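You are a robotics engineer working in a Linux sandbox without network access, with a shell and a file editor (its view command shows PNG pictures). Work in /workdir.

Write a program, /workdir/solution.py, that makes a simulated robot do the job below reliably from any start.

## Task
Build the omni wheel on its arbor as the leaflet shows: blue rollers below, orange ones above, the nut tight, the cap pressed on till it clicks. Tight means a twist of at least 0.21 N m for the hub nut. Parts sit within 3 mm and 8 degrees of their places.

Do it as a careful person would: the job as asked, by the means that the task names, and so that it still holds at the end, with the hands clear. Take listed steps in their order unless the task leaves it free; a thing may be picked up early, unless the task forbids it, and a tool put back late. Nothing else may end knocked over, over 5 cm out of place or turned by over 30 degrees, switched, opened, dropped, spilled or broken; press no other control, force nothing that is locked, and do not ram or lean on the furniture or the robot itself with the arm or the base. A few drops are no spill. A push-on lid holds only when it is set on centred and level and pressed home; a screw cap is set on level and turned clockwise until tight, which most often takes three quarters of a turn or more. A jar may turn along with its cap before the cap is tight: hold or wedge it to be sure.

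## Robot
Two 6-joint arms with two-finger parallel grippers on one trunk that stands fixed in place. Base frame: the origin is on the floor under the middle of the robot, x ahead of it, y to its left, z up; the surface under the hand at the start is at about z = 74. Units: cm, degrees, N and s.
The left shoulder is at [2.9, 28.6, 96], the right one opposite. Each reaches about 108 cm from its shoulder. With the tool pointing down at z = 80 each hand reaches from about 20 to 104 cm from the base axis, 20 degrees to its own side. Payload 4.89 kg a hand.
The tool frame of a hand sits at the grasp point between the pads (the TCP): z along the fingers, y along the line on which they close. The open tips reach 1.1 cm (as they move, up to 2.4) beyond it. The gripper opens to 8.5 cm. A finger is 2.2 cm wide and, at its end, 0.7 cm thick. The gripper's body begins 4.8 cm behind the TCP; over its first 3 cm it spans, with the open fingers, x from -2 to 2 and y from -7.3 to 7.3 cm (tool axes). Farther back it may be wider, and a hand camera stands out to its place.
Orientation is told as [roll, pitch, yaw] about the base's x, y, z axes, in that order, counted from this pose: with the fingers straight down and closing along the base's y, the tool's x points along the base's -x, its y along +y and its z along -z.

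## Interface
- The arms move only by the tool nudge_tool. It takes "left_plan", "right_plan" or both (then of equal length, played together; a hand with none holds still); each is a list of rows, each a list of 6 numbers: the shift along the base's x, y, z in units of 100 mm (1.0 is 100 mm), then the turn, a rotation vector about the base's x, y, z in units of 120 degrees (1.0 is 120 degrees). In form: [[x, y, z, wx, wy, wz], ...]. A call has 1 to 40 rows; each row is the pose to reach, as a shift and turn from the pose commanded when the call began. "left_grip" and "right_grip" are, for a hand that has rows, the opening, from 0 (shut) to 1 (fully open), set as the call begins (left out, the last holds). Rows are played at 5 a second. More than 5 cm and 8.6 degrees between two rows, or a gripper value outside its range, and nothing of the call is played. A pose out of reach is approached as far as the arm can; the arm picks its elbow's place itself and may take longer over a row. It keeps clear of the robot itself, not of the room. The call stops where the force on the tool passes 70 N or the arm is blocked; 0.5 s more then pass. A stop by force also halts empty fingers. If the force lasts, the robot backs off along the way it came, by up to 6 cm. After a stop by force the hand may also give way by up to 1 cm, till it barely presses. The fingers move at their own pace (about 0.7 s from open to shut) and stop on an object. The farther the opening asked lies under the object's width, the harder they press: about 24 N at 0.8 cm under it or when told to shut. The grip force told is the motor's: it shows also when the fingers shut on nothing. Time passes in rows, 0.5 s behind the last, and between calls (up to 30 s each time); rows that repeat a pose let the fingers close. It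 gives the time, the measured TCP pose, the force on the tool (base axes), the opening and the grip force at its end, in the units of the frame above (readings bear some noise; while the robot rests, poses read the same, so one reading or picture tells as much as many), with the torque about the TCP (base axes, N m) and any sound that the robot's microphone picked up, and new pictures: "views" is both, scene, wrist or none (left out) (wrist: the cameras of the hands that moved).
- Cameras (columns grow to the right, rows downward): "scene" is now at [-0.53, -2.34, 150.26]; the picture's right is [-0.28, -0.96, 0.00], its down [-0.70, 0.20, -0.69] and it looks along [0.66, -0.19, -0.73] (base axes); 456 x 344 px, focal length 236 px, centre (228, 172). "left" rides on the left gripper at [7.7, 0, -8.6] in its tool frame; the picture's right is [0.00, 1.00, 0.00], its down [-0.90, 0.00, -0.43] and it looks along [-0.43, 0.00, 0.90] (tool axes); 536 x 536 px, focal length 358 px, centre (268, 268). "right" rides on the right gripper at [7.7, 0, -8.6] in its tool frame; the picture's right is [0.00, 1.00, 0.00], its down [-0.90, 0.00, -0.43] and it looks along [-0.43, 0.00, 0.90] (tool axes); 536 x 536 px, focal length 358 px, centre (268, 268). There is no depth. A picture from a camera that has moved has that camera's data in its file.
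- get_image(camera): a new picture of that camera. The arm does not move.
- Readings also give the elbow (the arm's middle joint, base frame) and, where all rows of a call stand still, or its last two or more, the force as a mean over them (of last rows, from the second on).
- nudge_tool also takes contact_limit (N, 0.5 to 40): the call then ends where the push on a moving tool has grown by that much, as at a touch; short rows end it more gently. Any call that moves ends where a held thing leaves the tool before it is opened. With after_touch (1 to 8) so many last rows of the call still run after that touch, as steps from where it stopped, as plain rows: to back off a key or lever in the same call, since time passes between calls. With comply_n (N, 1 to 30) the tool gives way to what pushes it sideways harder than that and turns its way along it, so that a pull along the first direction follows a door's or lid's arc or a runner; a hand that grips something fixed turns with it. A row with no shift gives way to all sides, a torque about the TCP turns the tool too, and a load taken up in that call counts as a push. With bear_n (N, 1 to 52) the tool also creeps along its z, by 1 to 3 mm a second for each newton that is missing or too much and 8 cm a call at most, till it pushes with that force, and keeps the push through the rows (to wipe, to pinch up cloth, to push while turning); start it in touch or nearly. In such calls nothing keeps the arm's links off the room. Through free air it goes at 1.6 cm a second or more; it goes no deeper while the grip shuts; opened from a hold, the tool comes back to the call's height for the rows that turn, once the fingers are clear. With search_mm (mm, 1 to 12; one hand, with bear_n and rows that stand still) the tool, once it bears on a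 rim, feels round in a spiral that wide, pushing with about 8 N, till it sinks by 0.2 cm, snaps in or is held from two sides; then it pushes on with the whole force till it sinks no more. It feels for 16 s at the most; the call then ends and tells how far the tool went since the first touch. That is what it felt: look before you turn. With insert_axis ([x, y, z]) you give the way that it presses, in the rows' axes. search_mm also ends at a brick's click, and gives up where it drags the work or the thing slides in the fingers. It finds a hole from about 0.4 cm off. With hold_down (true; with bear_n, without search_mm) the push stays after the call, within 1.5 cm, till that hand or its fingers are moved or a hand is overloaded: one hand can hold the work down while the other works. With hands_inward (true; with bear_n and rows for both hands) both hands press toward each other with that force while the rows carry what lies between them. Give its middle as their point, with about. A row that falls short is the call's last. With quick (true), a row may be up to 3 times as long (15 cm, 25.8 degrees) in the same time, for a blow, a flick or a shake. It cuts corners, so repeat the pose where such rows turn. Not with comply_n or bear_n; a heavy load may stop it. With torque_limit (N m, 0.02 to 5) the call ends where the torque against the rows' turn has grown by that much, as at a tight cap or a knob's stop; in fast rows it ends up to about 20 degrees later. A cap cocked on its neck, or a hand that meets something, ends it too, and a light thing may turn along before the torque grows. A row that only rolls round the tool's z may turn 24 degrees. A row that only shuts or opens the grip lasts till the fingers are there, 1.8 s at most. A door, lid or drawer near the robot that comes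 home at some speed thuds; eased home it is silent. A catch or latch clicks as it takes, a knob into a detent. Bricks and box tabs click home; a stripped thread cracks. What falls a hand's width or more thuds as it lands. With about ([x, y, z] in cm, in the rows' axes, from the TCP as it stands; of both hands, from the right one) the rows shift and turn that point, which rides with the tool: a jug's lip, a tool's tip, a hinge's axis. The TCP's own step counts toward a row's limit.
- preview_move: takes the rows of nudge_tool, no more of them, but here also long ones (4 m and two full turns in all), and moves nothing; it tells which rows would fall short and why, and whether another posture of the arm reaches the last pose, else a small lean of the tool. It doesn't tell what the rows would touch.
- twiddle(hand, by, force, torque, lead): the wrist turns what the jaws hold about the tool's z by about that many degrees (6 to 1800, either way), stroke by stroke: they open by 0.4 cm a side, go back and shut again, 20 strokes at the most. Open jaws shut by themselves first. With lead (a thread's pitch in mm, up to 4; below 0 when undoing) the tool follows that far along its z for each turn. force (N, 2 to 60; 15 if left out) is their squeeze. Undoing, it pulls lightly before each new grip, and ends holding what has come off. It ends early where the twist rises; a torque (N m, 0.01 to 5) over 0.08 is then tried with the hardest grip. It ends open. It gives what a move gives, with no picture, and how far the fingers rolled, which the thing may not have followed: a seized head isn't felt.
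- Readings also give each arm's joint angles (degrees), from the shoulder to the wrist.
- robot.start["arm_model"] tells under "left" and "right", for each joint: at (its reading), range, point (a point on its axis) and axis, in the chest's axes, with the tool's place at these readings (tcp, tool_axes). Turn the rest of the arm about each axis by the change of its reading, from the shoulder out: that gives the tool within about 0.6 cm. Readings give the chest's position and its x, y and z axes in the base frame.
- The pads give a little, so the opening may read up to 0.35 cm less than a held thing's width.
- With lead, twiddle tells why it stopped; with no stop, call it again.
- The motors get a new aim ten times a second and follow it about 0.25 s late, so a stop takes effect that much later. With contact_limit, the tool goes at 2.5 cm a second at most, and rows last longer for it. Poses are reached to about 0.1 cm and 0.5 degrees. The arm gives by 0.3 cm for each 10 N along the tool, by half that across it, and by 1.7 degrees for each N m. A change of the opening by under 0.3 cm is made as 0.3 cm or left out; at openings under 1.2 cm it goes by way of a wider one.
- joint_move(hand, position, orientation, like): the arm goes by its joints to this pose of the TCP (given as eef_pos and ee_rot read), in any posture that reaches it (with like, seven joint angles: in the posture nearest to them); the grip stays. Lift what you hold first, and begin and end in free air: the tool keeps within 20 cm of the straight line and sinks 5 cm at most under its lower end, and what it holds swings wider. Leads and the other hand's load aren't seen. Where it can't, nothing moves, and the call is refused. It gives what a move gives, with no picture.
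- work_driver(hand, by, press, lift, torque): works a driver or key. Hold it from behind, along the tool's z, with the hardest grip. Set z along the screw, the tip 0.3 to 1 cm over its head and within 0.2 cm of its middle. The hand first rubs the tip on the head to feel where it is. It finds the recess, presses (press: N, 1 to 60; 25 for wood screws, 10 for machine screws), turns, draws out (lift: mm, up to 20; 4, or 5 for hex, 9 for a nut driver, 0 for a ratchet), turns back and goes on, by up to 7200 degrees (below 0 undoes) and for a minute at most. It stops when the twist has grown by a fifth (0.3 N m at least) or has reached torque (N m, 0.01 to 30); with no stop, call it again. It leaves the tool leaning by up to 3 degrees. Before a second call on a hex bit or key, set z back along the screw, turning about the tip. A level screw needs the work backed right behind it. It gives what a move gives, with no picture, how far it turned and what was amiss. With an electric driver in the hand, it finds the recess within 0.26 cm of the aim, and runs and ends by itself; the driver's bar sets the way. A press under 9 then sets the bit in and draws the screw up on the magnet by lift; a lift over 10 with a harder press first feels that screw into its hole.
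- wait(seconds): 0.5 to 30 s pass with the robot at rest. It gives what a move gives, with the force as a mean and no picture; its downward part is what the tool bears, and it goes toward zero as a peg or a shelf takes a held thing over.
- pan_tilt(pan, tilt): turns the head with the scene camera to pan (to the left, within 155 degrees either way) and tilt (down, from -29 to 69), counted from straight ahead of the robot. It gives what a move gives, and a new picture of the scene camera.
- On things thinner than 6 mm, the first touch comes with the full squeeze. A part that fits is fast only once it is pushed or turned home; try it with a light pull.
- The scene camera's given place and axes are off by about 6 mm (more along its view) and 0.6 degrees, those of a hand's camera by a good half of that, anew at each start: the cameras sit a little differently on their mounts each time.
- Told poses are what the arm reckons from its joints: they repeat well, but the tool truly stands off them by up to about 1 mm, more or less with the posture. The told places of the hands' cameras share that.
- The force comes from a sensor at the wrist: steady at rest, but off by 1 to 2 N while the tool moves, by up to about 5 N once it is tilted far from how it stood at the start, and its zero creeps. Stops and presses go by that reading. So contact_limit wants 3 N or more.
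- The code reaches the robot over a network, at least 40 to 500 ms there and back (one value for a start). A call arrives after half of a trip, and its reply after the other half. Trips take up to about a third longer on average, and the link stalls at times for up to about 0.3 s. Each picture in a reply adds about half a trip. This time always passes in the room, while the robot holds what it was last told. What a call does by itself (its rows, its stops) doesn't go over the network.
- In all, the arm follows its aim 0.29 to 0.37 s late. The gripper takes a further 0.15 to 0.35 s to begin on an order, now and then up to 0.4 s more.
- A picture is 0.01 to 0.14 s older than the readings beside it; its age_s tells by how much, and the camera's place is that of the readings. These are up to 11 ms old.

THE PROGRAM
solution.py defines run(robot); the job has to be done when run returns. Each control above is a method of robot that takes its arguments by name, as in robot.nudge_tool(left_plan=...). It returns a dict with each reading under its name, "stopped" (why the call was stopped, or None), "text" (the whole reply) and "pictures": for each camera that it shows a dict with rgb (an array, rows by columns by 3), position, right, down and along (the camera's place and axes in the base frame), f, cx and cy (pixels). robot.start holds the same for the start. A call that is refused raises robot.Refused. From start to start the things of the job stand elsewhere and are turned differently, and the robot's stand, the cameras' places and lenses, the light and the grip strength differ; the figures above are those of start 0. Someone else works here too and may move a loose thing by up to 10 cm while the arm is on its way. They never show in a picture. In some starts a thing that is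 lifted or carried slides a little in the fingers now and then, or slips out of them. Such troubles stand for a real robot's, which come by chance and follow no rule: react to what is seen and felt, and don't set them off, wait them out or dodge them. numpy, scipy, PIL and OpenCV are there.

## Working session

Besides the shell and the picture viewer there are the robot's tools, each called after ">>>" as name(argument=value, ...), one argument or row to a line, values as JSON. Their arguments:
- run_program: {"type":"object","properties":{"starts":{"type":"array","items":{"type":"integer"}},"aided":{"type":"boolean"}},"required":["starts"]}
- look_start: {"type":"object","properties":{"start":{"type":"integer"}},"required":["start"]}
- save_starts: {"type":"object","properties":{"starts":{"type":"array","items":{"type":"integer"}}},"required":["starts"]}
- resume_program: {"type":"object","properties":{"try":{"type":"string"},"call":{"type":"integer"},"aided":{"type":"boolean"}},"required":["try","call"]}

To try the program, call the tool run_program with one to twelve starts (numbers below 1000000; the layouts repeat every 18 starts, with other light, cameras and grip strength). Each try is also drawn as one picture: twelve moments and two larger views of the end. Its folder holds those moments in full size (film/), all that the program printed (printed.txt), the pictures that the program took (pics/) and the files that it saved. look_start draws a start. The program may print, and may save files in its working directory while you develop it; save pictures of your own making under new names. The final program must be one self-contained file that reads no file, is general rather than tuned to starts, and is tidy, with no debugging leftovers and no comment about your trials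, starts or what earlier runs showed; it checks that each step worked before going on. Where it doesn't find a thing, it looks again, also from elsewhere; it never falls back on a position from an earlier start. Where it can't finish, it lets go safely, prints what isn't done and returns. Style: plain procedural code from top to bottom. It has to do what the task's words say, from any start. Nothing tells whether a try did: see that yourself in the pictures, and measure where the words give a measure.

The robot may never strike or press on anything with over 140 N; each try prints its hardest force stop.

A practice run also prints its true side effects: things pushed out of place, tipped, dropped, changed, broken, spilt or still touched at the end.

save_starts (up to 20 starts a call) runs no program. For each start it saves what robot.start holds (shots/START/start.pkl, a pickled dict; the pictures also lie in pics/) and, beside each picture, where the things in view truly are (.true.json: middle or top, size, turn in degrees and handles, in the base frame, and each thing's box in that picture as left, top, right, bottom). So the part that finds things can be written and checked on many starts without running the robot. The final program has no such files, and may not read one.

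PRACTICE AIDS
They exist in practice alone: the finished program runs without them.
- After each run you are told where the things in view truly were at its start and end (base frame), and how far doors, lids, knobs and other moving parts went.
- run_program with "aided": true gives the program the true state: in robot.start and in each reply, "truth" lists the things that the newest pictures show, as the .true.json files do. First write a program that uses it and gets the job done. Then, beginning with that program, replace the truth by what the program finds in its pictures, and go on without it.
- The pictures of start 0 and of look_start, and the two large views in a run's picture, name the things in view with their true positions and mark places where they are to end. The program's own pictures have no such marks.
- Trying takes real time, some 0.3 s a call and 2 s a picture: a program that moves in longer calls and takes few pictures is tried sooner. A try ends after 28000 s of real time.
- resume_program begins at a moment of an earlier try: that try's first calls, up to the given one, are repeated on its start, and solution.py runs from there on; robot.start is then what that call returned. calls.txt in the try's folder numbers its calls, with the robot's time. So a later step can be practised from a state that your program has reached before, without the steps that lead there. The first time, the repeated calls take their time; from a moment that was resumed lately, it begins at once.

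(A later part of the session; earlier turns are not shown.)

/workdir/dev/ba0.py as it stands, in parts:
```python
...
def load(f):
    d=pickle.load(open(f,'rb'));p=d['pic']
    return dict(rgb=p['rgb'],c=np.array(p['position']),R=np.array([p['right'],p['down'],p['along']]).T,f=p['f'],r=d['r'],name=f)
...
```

```bash
cd /workdir; ls; ls dev runs; cat dev/p1_shapes.py
```

```text
dev
pics
runs
shots
solution.py
start0
view
dev:
ba0.py
base.py
cal0.pkl
dbg.py
m.py
meas.py
meas2.py
mont.py
p1_shapes.py
p2_vision.py
t1.py
t2.py
t3.py
t4.py
x0.npy

runs:
002_start1
003_start0
004_start0
005_start0
006_start0
007_start0
"""Builds the omni wheel on its arbor with the right hand, guided by that hand's camera.

Lengths are in cm, angles in degrees, forces in N. A "thing" is a dict with its kind, place p and axes R.
"""
from types import SimpleNamespace

import cv2
import numpy as np
from scipy.spatial.transform import Rotation

# ---------------------------------------------------------------- the parts

DECK = 2.1             # height of one carrier, which is also the step between the two rows of rollers
SEAT_RADIUS = 4.45     # from the arbor to the axle of a seated roller
SEAT_DEPTH = 0.30      # from a carrier's top down to that axle
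ARBOR_HEIGHT = 4.05    # from the mat up to the top of the lower carrier
STUD_TOP = 5.95        # from there up to the end of the stud
UP = np.array([0.0, 0.0, 1.0])


def turned(vector):
    """Rotation matrix of a rotation vector in degrees."""
    return Rotation.from_rotvec(np.asarray(vector, float), degrees=True).as_matrix()


def heading(angle):
    return np.array([np.cos(np.radians(angle)), np.sin(np.radians(angle)), 0.0])


def bearing(vector):
    return np.degrees(np.arctan2(vector[1], vector[0]))


def wrapped(angle, period=360):
    return (angle + period / 2) % period - period / 2


def spun(points, angle):
    return np.asarray(points, float) @ turned(angle * UP)[:2, :2].T


def ring(radius, corners=40, start=0.0):
    return np.array([radius * heading(start + 360 * k / corners)[:2] for k in range(corners)])


def pentagon(apothem):
    return ring(apothem / np.cos(np.radians(36)), 5, 36)


def block(x, y, half_x, half_y):
    return np.array([[x + a * half_x, y + b * half_y] for a, b in ((-1, -1), (1, -1), (1, 1), (-1, 1))])


def lobe(slotted):
    """Outline of the lobe between the pockets at 0 and 72 degrees, from one pocket's floor to the next."""
    slot = [(4.18, 1.57), (4.18, 2.18), (4.72, 2.18), (4.72, 1.57)] if slotted else []
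    side = np.array([(3.33, 1.57)] + slot)
    rim = [5.35 * heading(a)[:2] for a in np.linspace(17.07, 54.93, 7)]
    return np.vstack([side, rim, spun(side[::-1] * [1, -1], 72)])


def star(start):
    return np.vstack([spun(lobe(False), start + 72 * k) for k in range(5)])


def roller_deck(start, floor):
    """Plate, slotted lobes and hub of a carrier whose top is at height 0 and whose first pocket is at start."""
    lobes = [spun(np.vstack([lobe(True), 4.116 * heading(36)[:2]]), start + 72 * k) for k in range(5)]
    return ([(spun(pentagon(3.33), start), floor, -1.08)] + [(outline, floor, 0.0) for outline in lobes]
            + [(pentagon(1.75), -1.08, 0.0)])


def prism_shape(prisms, bore=None):
    """Edge samples and a height map of a stack of upright prisms (outline, bottom, top)."""
    cell = 0.04
    half = max(np.abs(outline).max() for outline, _, _ in prisms) + 0.5
    heights = np.full((int(2 * half / cell) + 1,) * 2, -99.0, np.float32)
    for outline, _, top in sorted(prisms, key=lambda prism: prism[2]):
        cv2.fillPoly(heights, [np.round((outline + half) / cell * 16).astype(np.int32)], top, shift=4)
    rims = list(prisms)
    if bore is not None:
        cv2.fillPoly(heights, [np.round((bore + half) / cell * 16).astype(np.int32)], -99.0, shift=4)
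        rims.append((bore[::-1], None, float(heights.max())))
    shape = {"heights": heights, "half": half, "cell": cell}
    samples = []
    for outline, bottom, top in rims:
        for a, b in zip(outline, np.roll(outline, -1, 0)):
            length = np.linalg.norm(b - a)
            along = (b - a) / length
            count = max(1, int(length / 0.2))
            for share in (np.arange(count) + 0.5) / count:
                at, out = a + share * (b - a), np.array([along[1], -along[0]])
                beside = height_in(shape, at + 0.1 * out)
                if beside < top - 0.1 and height_in(shape, at - 0.1 * out) < top + 0.1:
                    samples.append([*at, top, *along, 0, 0])
                if bottom is not None and beside < bottom + 0.1:
                    samples.append([*at, bottom, *along, 0, 1])
    samples = np.array(samples)
    shape.update(points=samples[:, :3], tangents=samples[:, 3:6], low=samples[:, 6] > 0, prisms=prisms)
    return shape


def height_in(shape, at):
    index = np.clip(np.round((at[..., :2] + shape["half"]) / shape["cell"]), 0, len(shape["heights"]) - 1).astype(int)
    return shape["heights"][index[..., 1], index[..., 0]]


def round_shape(profile, circles, colour):
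    """A convex solid about its z axis: its profile (z, radius) and the sharp circles on its end faces."""
    rings = [np.c_[ring(radius, 72), np.full(72, z)] for z, radius in profile]
    return {"hull": np.vstack(rings), "circles": circles, "colour": colour}


BARREL = [(z, 1.0 - 0.2 * (z / 1.5) ** 2) for z in np.linspace(-1.5, 1.5, 11)]
BORE = pentagon(1.01)
POST = [(pentagon(0.96), 0.0, 2.7), (ring(0.45, 12), 2.7, STUD_TOP)]
FOOT = [(block(0, 0, 4.5, 6.0), -ARBOR_HEIGHT, 0.6 - ARBOR_HEIGHT)]
RACK = [(block(0, 0, 2.8, 11.0), 0.0, 0.5)] + [(block(x, y, 0.45, 0.7), 0.5, 1.85)
                                                for x in (-2.1, 2.1) for y in 4.4 * np.arange(-2, 3)]
SHAPES = {
    "arbor": prism_shape(roller_deck(0, -1.48) + POST),
    "carrier": prism_shape([(star(0), -DECK, 0.65 - DECK)] + roller_deck(36, 0.65 - DECK), BORE),
    "cover": prism_shape([(star(36), -1.55, -0.9), (pentagon(1.75), -0.9, 0.0)], BORE),
    "rack": prism_shape(RACK),
    "blue": round_shape(BARREL, [], "blue"),
    "orange": round_shape(BARREL, [], "orange"),
    "washer": round_shape([(-0.3, 1.7), (0.0, 1.7)], [(0.0, 0.52)], None),
    "nut": round_shape([(-1.0, 1.48), (0.0, 1.48)], [(0.0, 0.5)], "brass"),
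    "cap": round_shape([(-1.35, 0.9), (-0.25, 0.9), (-0.08, 0.82), (0.0, 0.66)], [], "red"),
}
```

```bash
cd /workdir; cat dev/p2_vision.py; cat dev/dbg.py; cat dev/base.py; cat dev/m.py; cat dev/t3.py
```

```text
# ---------------------------------------------------------------- seeing

MOUNT_PLACE = np.array([7.7, 0.0, -8.65])
MOUNT_AXES = np.array([[0.0, -0.9031, -0.4295], [1.0, 0.0, 0.0], [0.0, -0.4295, 0.9031]])
COLOURS = {  # hue range, least and greatest saturation
    "blue": (200, 240, 0.45, 1.0), "orange": (13, 31, 0.68, 1.0), "red": (-15, 11, 0.55, 1.0),
    "brass": (35, 66, 0.55, 1.0), "wood": (24, 44, 0.28, 0.66), "mat": (85, 170, 0.15, 0.55),
}

state = SimpleNamespace()


def tip_depth(opening):
    """How far the finger tips reach beyond the TCP."""
    return np.sqrt(5.75 ** 2 - (opening / 2 - 0.565) ** 2) - 3.3


def finger_blocks(opening):
    """Convex pieces of the fingers and their links, as corner points in the tool frame."""
    tip, gap = tip_depth(opening), opening / 2
    pieces = [[(1.1, gap, tip), (1.1, gap + 0.75, tip), (1.1, gap, tip - 3.8), (1.1, gap + 0.75, tip - 3.8)],
              [(0.8, gap + 0.7, tip - 0.7), (0.8, gap + 1.4, tip - 0.7), (0.8, gap + 0.7, tip - 4), (0.8, gap + 1.4, tip - 4)],
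              [(1.95, gap + 0.1, tip - 3.8), (1.95, gap + 1.5, tip - 3.8), (1.4, gap + 3.1, tip - 4.4),
               (1.4, 6.4 + 0.11 * opening, -6.8), (1.95, 0.9, -6.8)]]
    return [np.array([(s * x, side * y, z) for x, y, z in piece for s in (-1, 1)]) for piece in pieces for side in (-1, 1)]


def make_view(picture, opening):
    """A picture with the pose of the tool that carried the camera."""
    axes = np.array([picture["right"], picture["down"], picture["along"]], float).T @ MOUNT_AXES.T
    axes = Rotation.from_matrix(axes).as_matrix()
    rgb = cv2.GaussianBlur(picture["rgb"].astype(np.float32), (0, 0), 0.7)
    return {"p": np.array(picture["position"], float) - axes @ MOUNT_PLACE, "R": axes, "f": picture["f"],
            "centre": np.array([picture["cx"], picture["cy"]]) - 0.5, "rgb": rgb, "opening": opening,
            "hsv": cv2.cvtColor(rgb / 255, cv2.COLOR_RGB2HSV), "masks": {}}


def eye(view):
    """Place and axes of the camera, with the calibrated error of its mount."""
    return view["p"] + view["R"] @ state.lens_place, view["R"] @ state.lens_axes


def project(view, points):
    place, axes = eye(view)
    local = (points - place) @ axes
    return local[..., :2] / np.maximum(local[..., 2:], 0.1) * view["f"] + view["centre"]


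def sample(image, pixels):
    pixels = pixels.astype(np.float32)
    flat = pixels if pixels.ndim == 3 else pixels[None]
    values = cv2.remap(image, flat[..., 0], flat[..., 1], cv2.INTER_LINEAR)
    return values if pixels.ndim == 3 else values[0]


def mask(view, name):
    """Pixels of a colour, or ("clear") those that neither the hand nor the picture's border spoils."""
    if name not in view["masks"]:
        hue, saturation, value = cv2.split(view["hsv"])
        if name == "clear":
            found = np.zeros(hue.shape, np.uint8)
            found[3:-40, 3:-3] = 1
            for piece in finger_blocks(view["opening"]):
                corners = project(view, view["p"] + piece @ view["R"].T)
                cv2.fillConvexPoly(found, cv2.convexHull(corners.round().astype(np.int32)), 0)
            found = cv2.erode(found, np.ones((7, 7), np.uint8))
        else:
            first, last, pale, strong = COLOURS[name]
            found = ((hue - first) % 360 <= last - first) & (saturation >= pale) & (saturation <= strong) & (value > 0.09)
        view["masks"][name] = found.astype(np.float32)
    return view["masks"][name]


def hidden(thing, points, place):
    """Which points the body of a prism-shaped thing hides from a camera at place."""
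    shape = SHAPES[thing["kind"]]
    points, place = (points - thing["p"]) @ thing["R"], (place - thing["p"]) @ thing["R"]
    rays = place - points
    rays /= np.linalg.norm(rays, axis=1, keepdims=True)
    steps = points[:, None] + rays[:, None] * np.r_[np.arange(0.2, 3, 0.15), np.arange(3, 11, 0.4)][:, None]
    return (height_in(shape, steps) > steps[..., 2] + 0.03).any(1)


def contour(thing, view):
    """Visible edge points of a thing, their normals in the picture, and which of them lie on its silhouette."""
    shape, (place, _) = SHAPES[thing["kind"]], eye(view)
    if "hull" in shape:
        cloud = thing["p"] + shape["hull"] @ thing["R"].T
        pixels = project(view, cloud)
        order = cv2.convexHull((pixels - pixels.mean(0)).astype(np.float32), returnPoints=False)[:, 0]
        order = np.r_[order, order[0]]
        path = np.r_[0, np.cumsum(np.linalg.norm(np.diff(pixels[order], axis=0), axis=1))]
        marks = np.linspace(0, path[-1], int(np.clip(path[-1] / 2.5, 20, 120)), endpoint=False)
        points, ahead, behind = (np.stack([np.interp((marks + shift) % path[-1], path, c) for c in cloud[order].T], 1)
                                 for shift in (0, 1, -1))
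        tangents, outer = ahead - behind, np.ones(len(points), bool)
        for z, radius in shape["circles"]:
            circle = thing["p"] + np.c_[ring(radius, 24), np.full(24, z)] @ thing["R"].T
            points = np.vstack([points, circle])
            tangents = np.vstack([tangents, np.roll(circle, -1, 0) - np.roll(circle, 1, 0)])
            outer = np.r_[outer, np.zeros(24, bool)]
    else:
        points, tangents = thing["p"] + shape["points"] @ thing["R"].T, shape["tangents"] @ thing["R"].T
        rays = (place - points) / np.linalg.norm(place - points, axis=1, keepdims=True)
        facing = (np.cross(tangents, thing["R"][:, 2]) * rays).sum(1)
        keep = ~hidden(thing, points, place) & (~shape["low"] | (facing > 0.2))
        points, tangents, outer = points[keep], tangents[keep], np.zeros(keep.sum(), bool)
    keep = sample(mask(view, "clear"), project(view, points)) > 0.99 if len(points) else outer
    for other in thing.get("behind", []):
        keep &= ~hidden(other, points, place)
    points, tangents, outer = points[keep], tangents[keep], outer[keep]
    along = project(view, points + 0.01 * tangents) - project(view, points)
    along /= np.linalg.norm(along, axis=1, keepdims=True) + 1e-9
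    return points, np.c_[along[:, 1], -along[:, 0]], outer


def edge_offsets(view, pixels, normals, outer, colour, reach):
    """Distance along each normal to the likeliest edge in the picture; nan where there is none."""
    steps = np.arange(-reach - 1.5, reach + 1.6, 0.5)
    lines = pixels[:, None] + steps[None, :, None] * normals[:, None]
    side = normals[:, None, ::-1] * [1, -1]
    rgb = sum(sample(view["rgb"], lines + k * side) for k in (-1, 0, 1)) / 3
    channels = rgb @ np.array([[0.33, 1, 0], [0.33, -1, 0.8], [0.33, 0, -0.8]]) * [0.4 if colour else 1.2, 1, 1]
    slope = np.linalg.norm(channels[:, 4:] - channels[:, :-4], axis=2) / np.sqrt(rgb[:, 2:-2].mean(2) + 20)
    before, here, after = slope[:, :-2], slope[:, 1:-1], slope[:, 2:]
    steps, lines = steps[3:-3], lines[:, 3:-3]
    score = np.where((here >= before) & (here > after) & (here > 0.35), np.sqrt(here), 0) * np.exp(-(steps / reach) ** 2)
    if colour:
        inside, outside = (sample(mask(view, colour), lines + k * normals[:, None]) for k in (-2.5, 3))
        score *= ~outer[:, None] | ((inside > 0.5) & (outside < 0.5))
    rows, best = np.arange(len(pixels)), score.argmax(1)
    before, here, after = before[rows, best], here[rows, best], after[rows, best]
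    offsets = steps[best] + 0.25 * (after - before) / np.maximum(2 * here - before - after, 1e-6)
    return np.where(score[rows, best] > 0, offsets, np.nan)


def refine(thing, views, spread, reaches=(7, 5, 3, 2, 2), frame=np.eye(3), calibrate=False):
    """Fits a thing's pose to the edges in the views, and with calibrate the camera's mount as well.

    spread holds the doubt about the given pose along and about the axes of frame. The result's "support" is the share
    of the visible edges that the pictures bear out, and "seen" their number.
    """
    thing, colour = dict(thing), SHAPES[thing["kind"]].get("colour")
    doubt = np.r_[spread[:3], np.radians(spread[3:]), [0.5] * 3, [0.01] * 3, [0.015] * 3 * len(views)]
    doubt[6:12] *= 1 if calibrate else 1e-4
    total = np.zeros(len(doubt))
    for reach in reaches:
        slopes, misses = [np.zeros((0, len(doubt)))], [np.zeros(0)]
        for k, view in enumerate(views):
            view = dict(view, p=view["p"] + total[12 + 3 * k:15 + 3 * k])
            points, normals, outer = contour(thing, view)
            if len(points) == 0:
                continue
            place, axes = eye(view)
            local = (points - place) @ axes
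            pull = np.c_[normals, -(normals * local[:, :2]).sum(1) / local[:, 2]] * view["f"] / local[:, 2:] @ axes.T
            slope = np.zeros((len(points), len(doubt)))
            slope[:, :6] = np.c_[pull @ frame, np.cross(points - thing["p"], pull) @ frame]
            slope[:, 6:12] = -np.c_[pull @ view["R"], np.cross(points - place, pull) @ view["R"]]
            slope[:, 12 + 3 * k:15 + 3 * k] = -pull
            slopes.append(slope)
            misses.append(edge_offsets(view, project(view, points), normals, outer, colour, reach))
        slope, miss = np.vstack(slopes), np.concatenate(misses)
        thing["seen"], found = len(miss), np.isfinite(miss)
        slope, miss, step = slope[found], miss[found], np.zeros(len(doubt))
        for scale in reach * np.array([0.7, 0.4, 0.25, 0.2]):
            weight = 1 / (1 + ((miss - slope @ step) / scale) ** 2) ** 2 / 0.6 ** 2
            step = np.linalg.solve(slope.T * weight @ slope + np.diag(doubt ** -2.0),
                                   slope.T * weight @ miss - total / doubt ** 2)
        total += step
        thing["p"] = thing["p"] + frame @ step[:3]
        thing["R"] = turned(np.degrees(frame @ step[3:6])) @ thing["R"]
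        thing["support"] = (np.abs(miss - slope @ step) < 0.9).sum() / max(thing["seen"], 1)
        thing["jitter"] = total[12:].reshape(-1, 3)
        if calibrate:
            state.lens_place = state.lens_place + step[6:9]
            state.lens_axes = turned(np.degrees(step[9:12])) @ state.lens_axes
            for view in views:
                view["masks"].pop("clear", None)
    return thing
import pickle,glob,sys
def overlay(view,things,zoom=2,half=None):
    im=cv2.resize(np.clip(view['rgb'],0,255).astype(np.uint8),None,fx=zoom,fy=zoom,interpolation=cv2.INTER_CUBIC)
    for t in things:
        pts,n,o=contour(t,view)
        for u in project(view,pts): cv2.circle(im,tuple(np.round(((u+.5)*zoom-.5)*8).astype(int)),7,(255,0,255),-1,cv2.LINE_AA,3)
    if half:
        c=((project(view,things[0]['p'])+.5)*zoom).astype(int);h=int(half*zoom)
        im=cv2.copyMakeBorder(im,h,h,h,h,0);c=np.clip(c,0,536*zoom-1);im=im[c[1]:c[1]+2*h,c[0]:c[0]+2*h]
    return im
def sheet(ims,cols,out='view/a.png'):
    ims=list(ims)
    while len(ims)%cols: ims.append(ims[0]*0)
    cv2.imwrite(out,np.vstack([np.hstack(ims[i:i+cols]) for i in range(0,len(ims),cols)])[...,::-1])
def oldview(f):
    d=pickle.load(open(f,'rb'));return make_view(d['pic'],d['r'].get('right_opening',8.53))
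def show(t): return '%s p %s z-axis %s yaw %.2f sup %.2f n %d'%(t['kind'],t['p'].round(3),t['R'][:,2].round(3),bearing(t['R'][:,0]),t.get('support',-1),t.get('seen',-1))
np.set_printoptions(suppress=True,linewidth=170,precision=3)
import numpy as np, cv2, pickle
from scipy.spatial.transform import Rotation as Rot
R0=np.diag([-1.,1,-1])
def ori(yaw=0,pitch=0,roll=0):
    return Rot.from_euler('z',yaw,degrees=True).as_matrix()@Rot.from_euler('xy',[roll,pitch],degrees=True).as_matrix()@R0
S={}
def pose(h):
    r=S['r']
    return np.array(r[h+'_eef_pos'],float), Rot.from_euler('xyz',r[h+'_ee_rot'],degrees=True).as_matrix()@R0
def go(h,p,R=None,step=4.5,turn=8,hold=0,**kw):
    p0,Ra=pose(h)
    if R is None: R=Ra
    d=np.array(p,float)-p0; w=Rot.from_matrix(R@Ra.T).as_rotvec(degrees=True)
    n=int(max(1,np.ceil(np.linalg.norm(d)/step),np.ceil(np.linalg.norm(w)/turn)))
    rows=[list(np.r_[d/10,w/120]*(i+1)/n) for i in range(n)]
    rows+= [rows[-1]]*hold
    if 'grip' in kw: kw[h+'_grip']=kw.pop('grip')
    S['r']=S['robot'].nudge_tool(**{h+'_plan':rows},**kw)
    return S['r']
def snap(h,name):
    r=S['robot'].get_image(camera=h)
    pic=r['pictures'][h]
    pickle.dump(dict(pic=pic,r={k:v for k,v in S['r'].items() if k not in('pictures',)},truth=r.get('truth')),open(name+'.pkl','wb'))
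    cv2.imwrite(name+'.png',pic['rgb'][...,::-1])
    return r
def camgo(h,target,dist,yaw,pitch):
    R=ori(yaw,pitch)
    al=R@np.array([-0.43,0,0.903])
    c=np.array(target)-dist*al
    return go(h,c-R@np.array([7.7,0,-8.6]),R)
import sys,cv2,numpy as np
# usage: m.py out cols scale rot files...
out,cols,sc,rot=sys.argv[1],int(sys.argv[2]),float(sys.argv[3]),int(sys.argv[4])
ims=[]
for f in sys.argv[5:]:
    im=cv2.imread(f)
    if rot: im=im[::-1,::-1].copy()
    im=cv2.resize(im,None,fx=sc,fy=sc,interpolation=cv2.INTER_CUBIC if sc>1 else cv2.INTER_AREA)
    cv2.putText(im,'/'.join(f.split('/')[-3:])[-38:],(4,14),0,0.45,(0,255,255),1)
    ims.append(im)
H=max(i.shape[0] for i in ims);W=max(i.shape[1] for i in ims)
ims=[cv2.copyMakeBorder(i,0,H-i.shape[0],0,W-i.shape[1],0) for i in ims]
while len(ims)%cols: ims.append(ims[0]*0)
cv2.imwrite(out,np.vstack([np.hstack(ims[i:i+cols]) for i in range(0,len(ims),cols)]))
for f in ('p1_shapes','p2_vision','dbg'): exec(open(f'dev/{f}.py').read())
import time
V=[oldview(f) for f in sorted(glob.glob('runs/004_start0/A*.pkl'))]
for sel in (range(12),[0,3,8],[0,3,8,6],[2,4,7,9,11],[0,1,5,10]):
    state.lens_place=MOUNT_PLACE.copy();state.lens_axes=MOUNT_AXES.copy()
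    t0=time.time()
    a=refine(dict(kind='arbor',p=np.array([80.5,-14.5,78.25]),R=turned([0,0,36])),[V[i] for i in sel],[1,1,1,.01,.01,5],(14,10,7,5,3,2,2,2),calibrate=True)
    print(show(a),state.lens_place-MOUNT_PLACE,Rotation.from_matrix(state.lens_axes@MOUNT_AXES.T).as_rotvec(degrees=True),time.time()-t0)
    if len(sel)==12: print(a['jitter'].T);keep=(state.lens_place,state.lens_axes,a)
state.lens_place,state.lens_axes,a=keep
pickle.dump(keep,open('dev/cal0.pkl','wb'))
M=[oldview(f) for f in sorted(glob.glob('runs/004_start0/M*.pkl'))]
C=[oldview(f) for f in sorted(glob.glob('runs/004_start0/C*.pkl'))]
m=refine(dict(kind='carrier',p=np.array([81.45,-.45,76.3]),R=turned([0,0,31])),M,[1,1,1,2,2,5]);print(show(m))
c=refine(dict(kind='cover',p=np.array([83.1,-37.3,75.75]),R=turned([0,0,-5])),C,[1,1,1,2,2,5]);print(show(c))
sheet([overlay(V[0],[a],3,130),overlay(V[11],[a],3,130),overlay(M[2],[m],3,130),overlay(C[2],[c],3,130)],2)
```

View /workdir/start0/pics/000_scene.png

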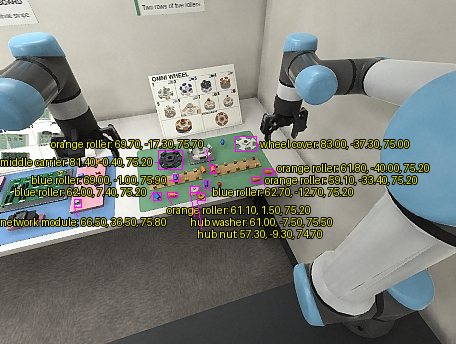

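View /workdir/start0/pics/000_right.png

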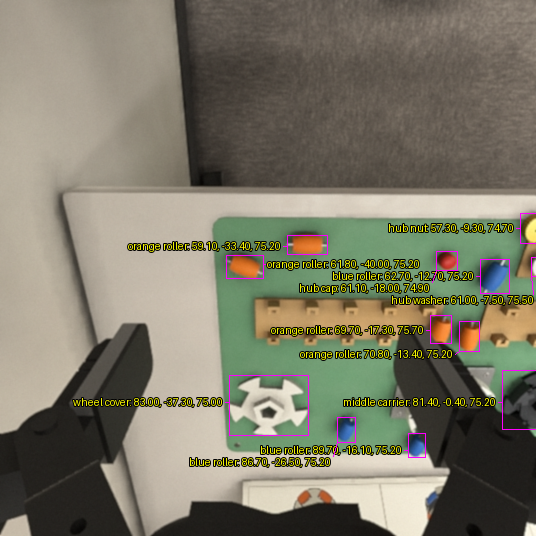

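```bash
cd /workdir; ls runs/003_start0 runs/004_start0 runs/006_start0 shots/0 shots/0/pics; python3 dev/m.py view/a.png 3 1 1 runs/003_start0/over.png runs/003_start0/leaf0.png runs/004_start0/A00.png runs/004_start0/A08.png runs/004_start0/M2.png runs/004_start0/C2.png; python3 -c "
import json
d=json.load(open('shots/0/pics/000_scene.true.json'))
print(json.dumps(d)[:3500])"
```

```text
runs/003_start0:
arb0.pkl
arb0.png
arb1.pkl
arb1.png
arb2.pkl
arb2.png
calls.txt
cap0.pkl
cap0.png
cov0.pkl
cov0.png
cov1.pkl
cov1.png
film
film.png
leaf0.pkl
leaf0.png
leaf1.pkl
leaf1.png
leaf2.pkl
leaf2.png
leaf3.pkl
leaf3.png
mid0.pkl
mid0.png
mid1.pkl
mid1.png
nut0.pkl
nut0.png
over.pkl
over.png
pics
printed.txt
rack0.pkl
rack0.png
solution.py

runs/004_start0:
A00.pkl
A00.png
A01.pkl
A01.png
A02.pkl
A02.png
A03.pkl
A03.png
A04.pkl
A04.png
A05.pkl
A05.png
A06.pkl
A06.png
A07.pkl
A07.png
A08.pkl
A08.png
A09.pkl
A09.png
A10.pkl
A10.png
A11.pkl
A11.png
C00.pkl
C00.png
C01.pkl
C01.png
C02.pkl
C02.png
C03.pkl
C03.png
C04.pkl
C04.png
C05.pkl
C05.png
C06.pkl
C06.png
G000.pkl
G000.png
G025.pkl
G025.png
G040.pkl
G040.png
G060.pkl
G060.png
G100.pkl
G100.png
M00.pkl
M00.png
M01.pkl
M01.png
M02.pkl
M02.png
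M03.pkl
M03.png
M04.pkl
M04.png
calls.txt
film
film.png
pics
printed.txt
solution.py

runs/006_start0:
H0.pkl
H0.png
H1.pkl
H1.png
H2.pkl
H2.png
H3.pkl
H3.png
O0.pkl
O0.png
O1.pkl
O1.png
O2.pkl
O2.png
S0.pkl
S0.png
S1.pkl
S1.png
S2.pkl
S2.png
S3.pkl
S3.png
W0.pkl
W0.png
W1.pkl
W1.png
W2.pkl
W2.png
W3.pkl
W3.png
W4.pkl
W4.png
W5.pkl
W5.png
W6.pkl
W6.png
calls.txt
film
film.png
pics
printed.txt
solution.py

shots/0:
pics
start.pkl

shots/0/pics:
000_left.json
000_left.png
000_left.true.json
000_right.json
000_right.png
000_right.true.json
000_scene.json
000_scene.png
000_scene.true.json
{"time_s": 0.0, "things": [{"name": "middle carrier", "centre": [81.4, -0.4, 75.2], "size": [10.7, 10.6, 2.1], "yaw": 121.0, "tilt": 0, "foot_top_z": [74.2, 76.3], "box": [158, 150, 182, 169]}, {"name": "wheel cover", "centre": [83.0, -37.3, 75.0], "size": [10.7, 10.4, 1.5], "yaw": -131.0, "tilt": 0, "foot_top_z": [74.2, 75.7], "box": [235, 136, 256, 151]}, {"name": "blue roller", "centre": [62.7, -12.7, 75.2], "size": [4.2, 2.0, 2.0], "yaw": 166.0, "tilt": 0, "foot_top_z": [74.2, 76.2], "box": [204, 180, 208, 188]}, {"name": "blue roller", "centre": [89.7, -16.1, 75.2], "size": [4.2, 2.0, 2.0], "yaw": -9.0, "tilt": 0, "foot_top_z": [74.2, 76.2]}, {"name": "blue roller", "centre": [69.0, -1.0, 75.9], "size": [4.2, 2.0, 2.0], "yaw": 0.0, "tilt": 0, "foot_top_z": [74.9, 76.9], "box": [173, 174, 178, 181]}, {"name": "blue roller", "centre": [62.0, 7.4, 75.2], "size": [4.2, 2.0, 2.0], "yaw": -153.0, "tilt": 0, "foot_top_z": [74.2, 76.2], "box": [153, 192, 161, 200]}, {"name": "blue roller", "centre": [86.7, -26.5, 75.2], "size": [4.2, 2.0, 2.0], "yaw": -12.0, "tilt": 0, "foot_top_z": [74.2, 76.2]}, {"name": "orange roller", "centre": [61.1, 1.5, 75.2], "size": [4.2, 2.0, 2.0], "yaw": -115.0, "tilt":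 0, "foot_top_z": [74.2, 76.2], "box": [167, 192, 177, 197]}, {"name": "orange roller", "centre": [59.1, -33.4, 75.2], "size": [4.2, 2.0, 2.0], "yaw": 90.0, "tilt": 0, "foot_top_z": [74.2, 76.2], "box": [251, 177, 261, 182]}, {"name": "orange roller", "centre": [70.8, -13.4, 75.2], "size": [4.2, 2.0, 2.0], "yaw": 4.0, "tilt": 0, "foot_top_z": [74.2, 76.2]}, {"name": "orange roller", "centre": [61.8, -40.0, 75.2], "size": [4.2, 2.0, 2.0], "yaw": -112.0, "tilt": 0, "foot_top_z": [74.2, 76.2], "box": [263, 169, 273, 174]}, {"name": "orange roller", "centre": [69.7, -17.3, 75.7], "size": [4.2, 2.0, 2.0], "yaw": 177.0, "tilt": 0, "foot_top_z": [74.7, 76.7], "box": [210, 165, 215, 173]}, {"name": "hub washer", "centre": [61.0, -7.5, 75.5], "size": [3.4, 3.4, 0.3], "yaw": -90.0, "tilt": 0, "foot_top_z": [75.4, 75.7], "box": [190, 186, 199, 192]}, {"name": "hub nut", "centre": [57.3, -9.3, 74.7], "size": [3.0, 3.0, 1.0], "yaw": 85.0, "tilt": 0, "foot_top_z": [74.2, 75.2], "box": [197, 193, 205, 200]}, {"name": "hub cap", "centre": [61.1, -18.0, 74.9], "size": [1.8, 1.8, 1.4], "yaw": 113.0, "tilt": 0, "foot_top_z": [74.2, 75.5]}, {"name": "network module", "centre": [66.5, 36.5, 75.8], "size": [2.0, 3.0, 1.6], "yaw": -90.0, "tilt": 0, "foot_top_z": [75.0, 76.6], "box": [74, 199, 81, 207]}]}[ WARN:0@0.037] global loadsave.cpp:275 findDecoder imread_('runs/004_start0/M2.png'): can't open/read file: check file path/integrity
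Traceback (most recent call last):
  File "/workdir/dev/m.py", line 7, in <module>
    if rot: im=im[::-1,::-1].copy()
               ~~^^^^^^^^^^^
TypeError: 'NoneType' object is not subscriptable
```

```bash
cd /workdir; python3 dev/m.py view/a.png 3 1 1 runs/003_start0/over.png runs/003_start0/leaf1.png runs/004_start0/A00.png runs/004_start0/A08.png runs/004_start0/M02.png runs/004_start0/C02.png; python3 dev/m.py view/b.png 3 1 1 runs/006_start0/{O0,O1,O2,S0,W1,W4}.png
```

```text
(no output)
```

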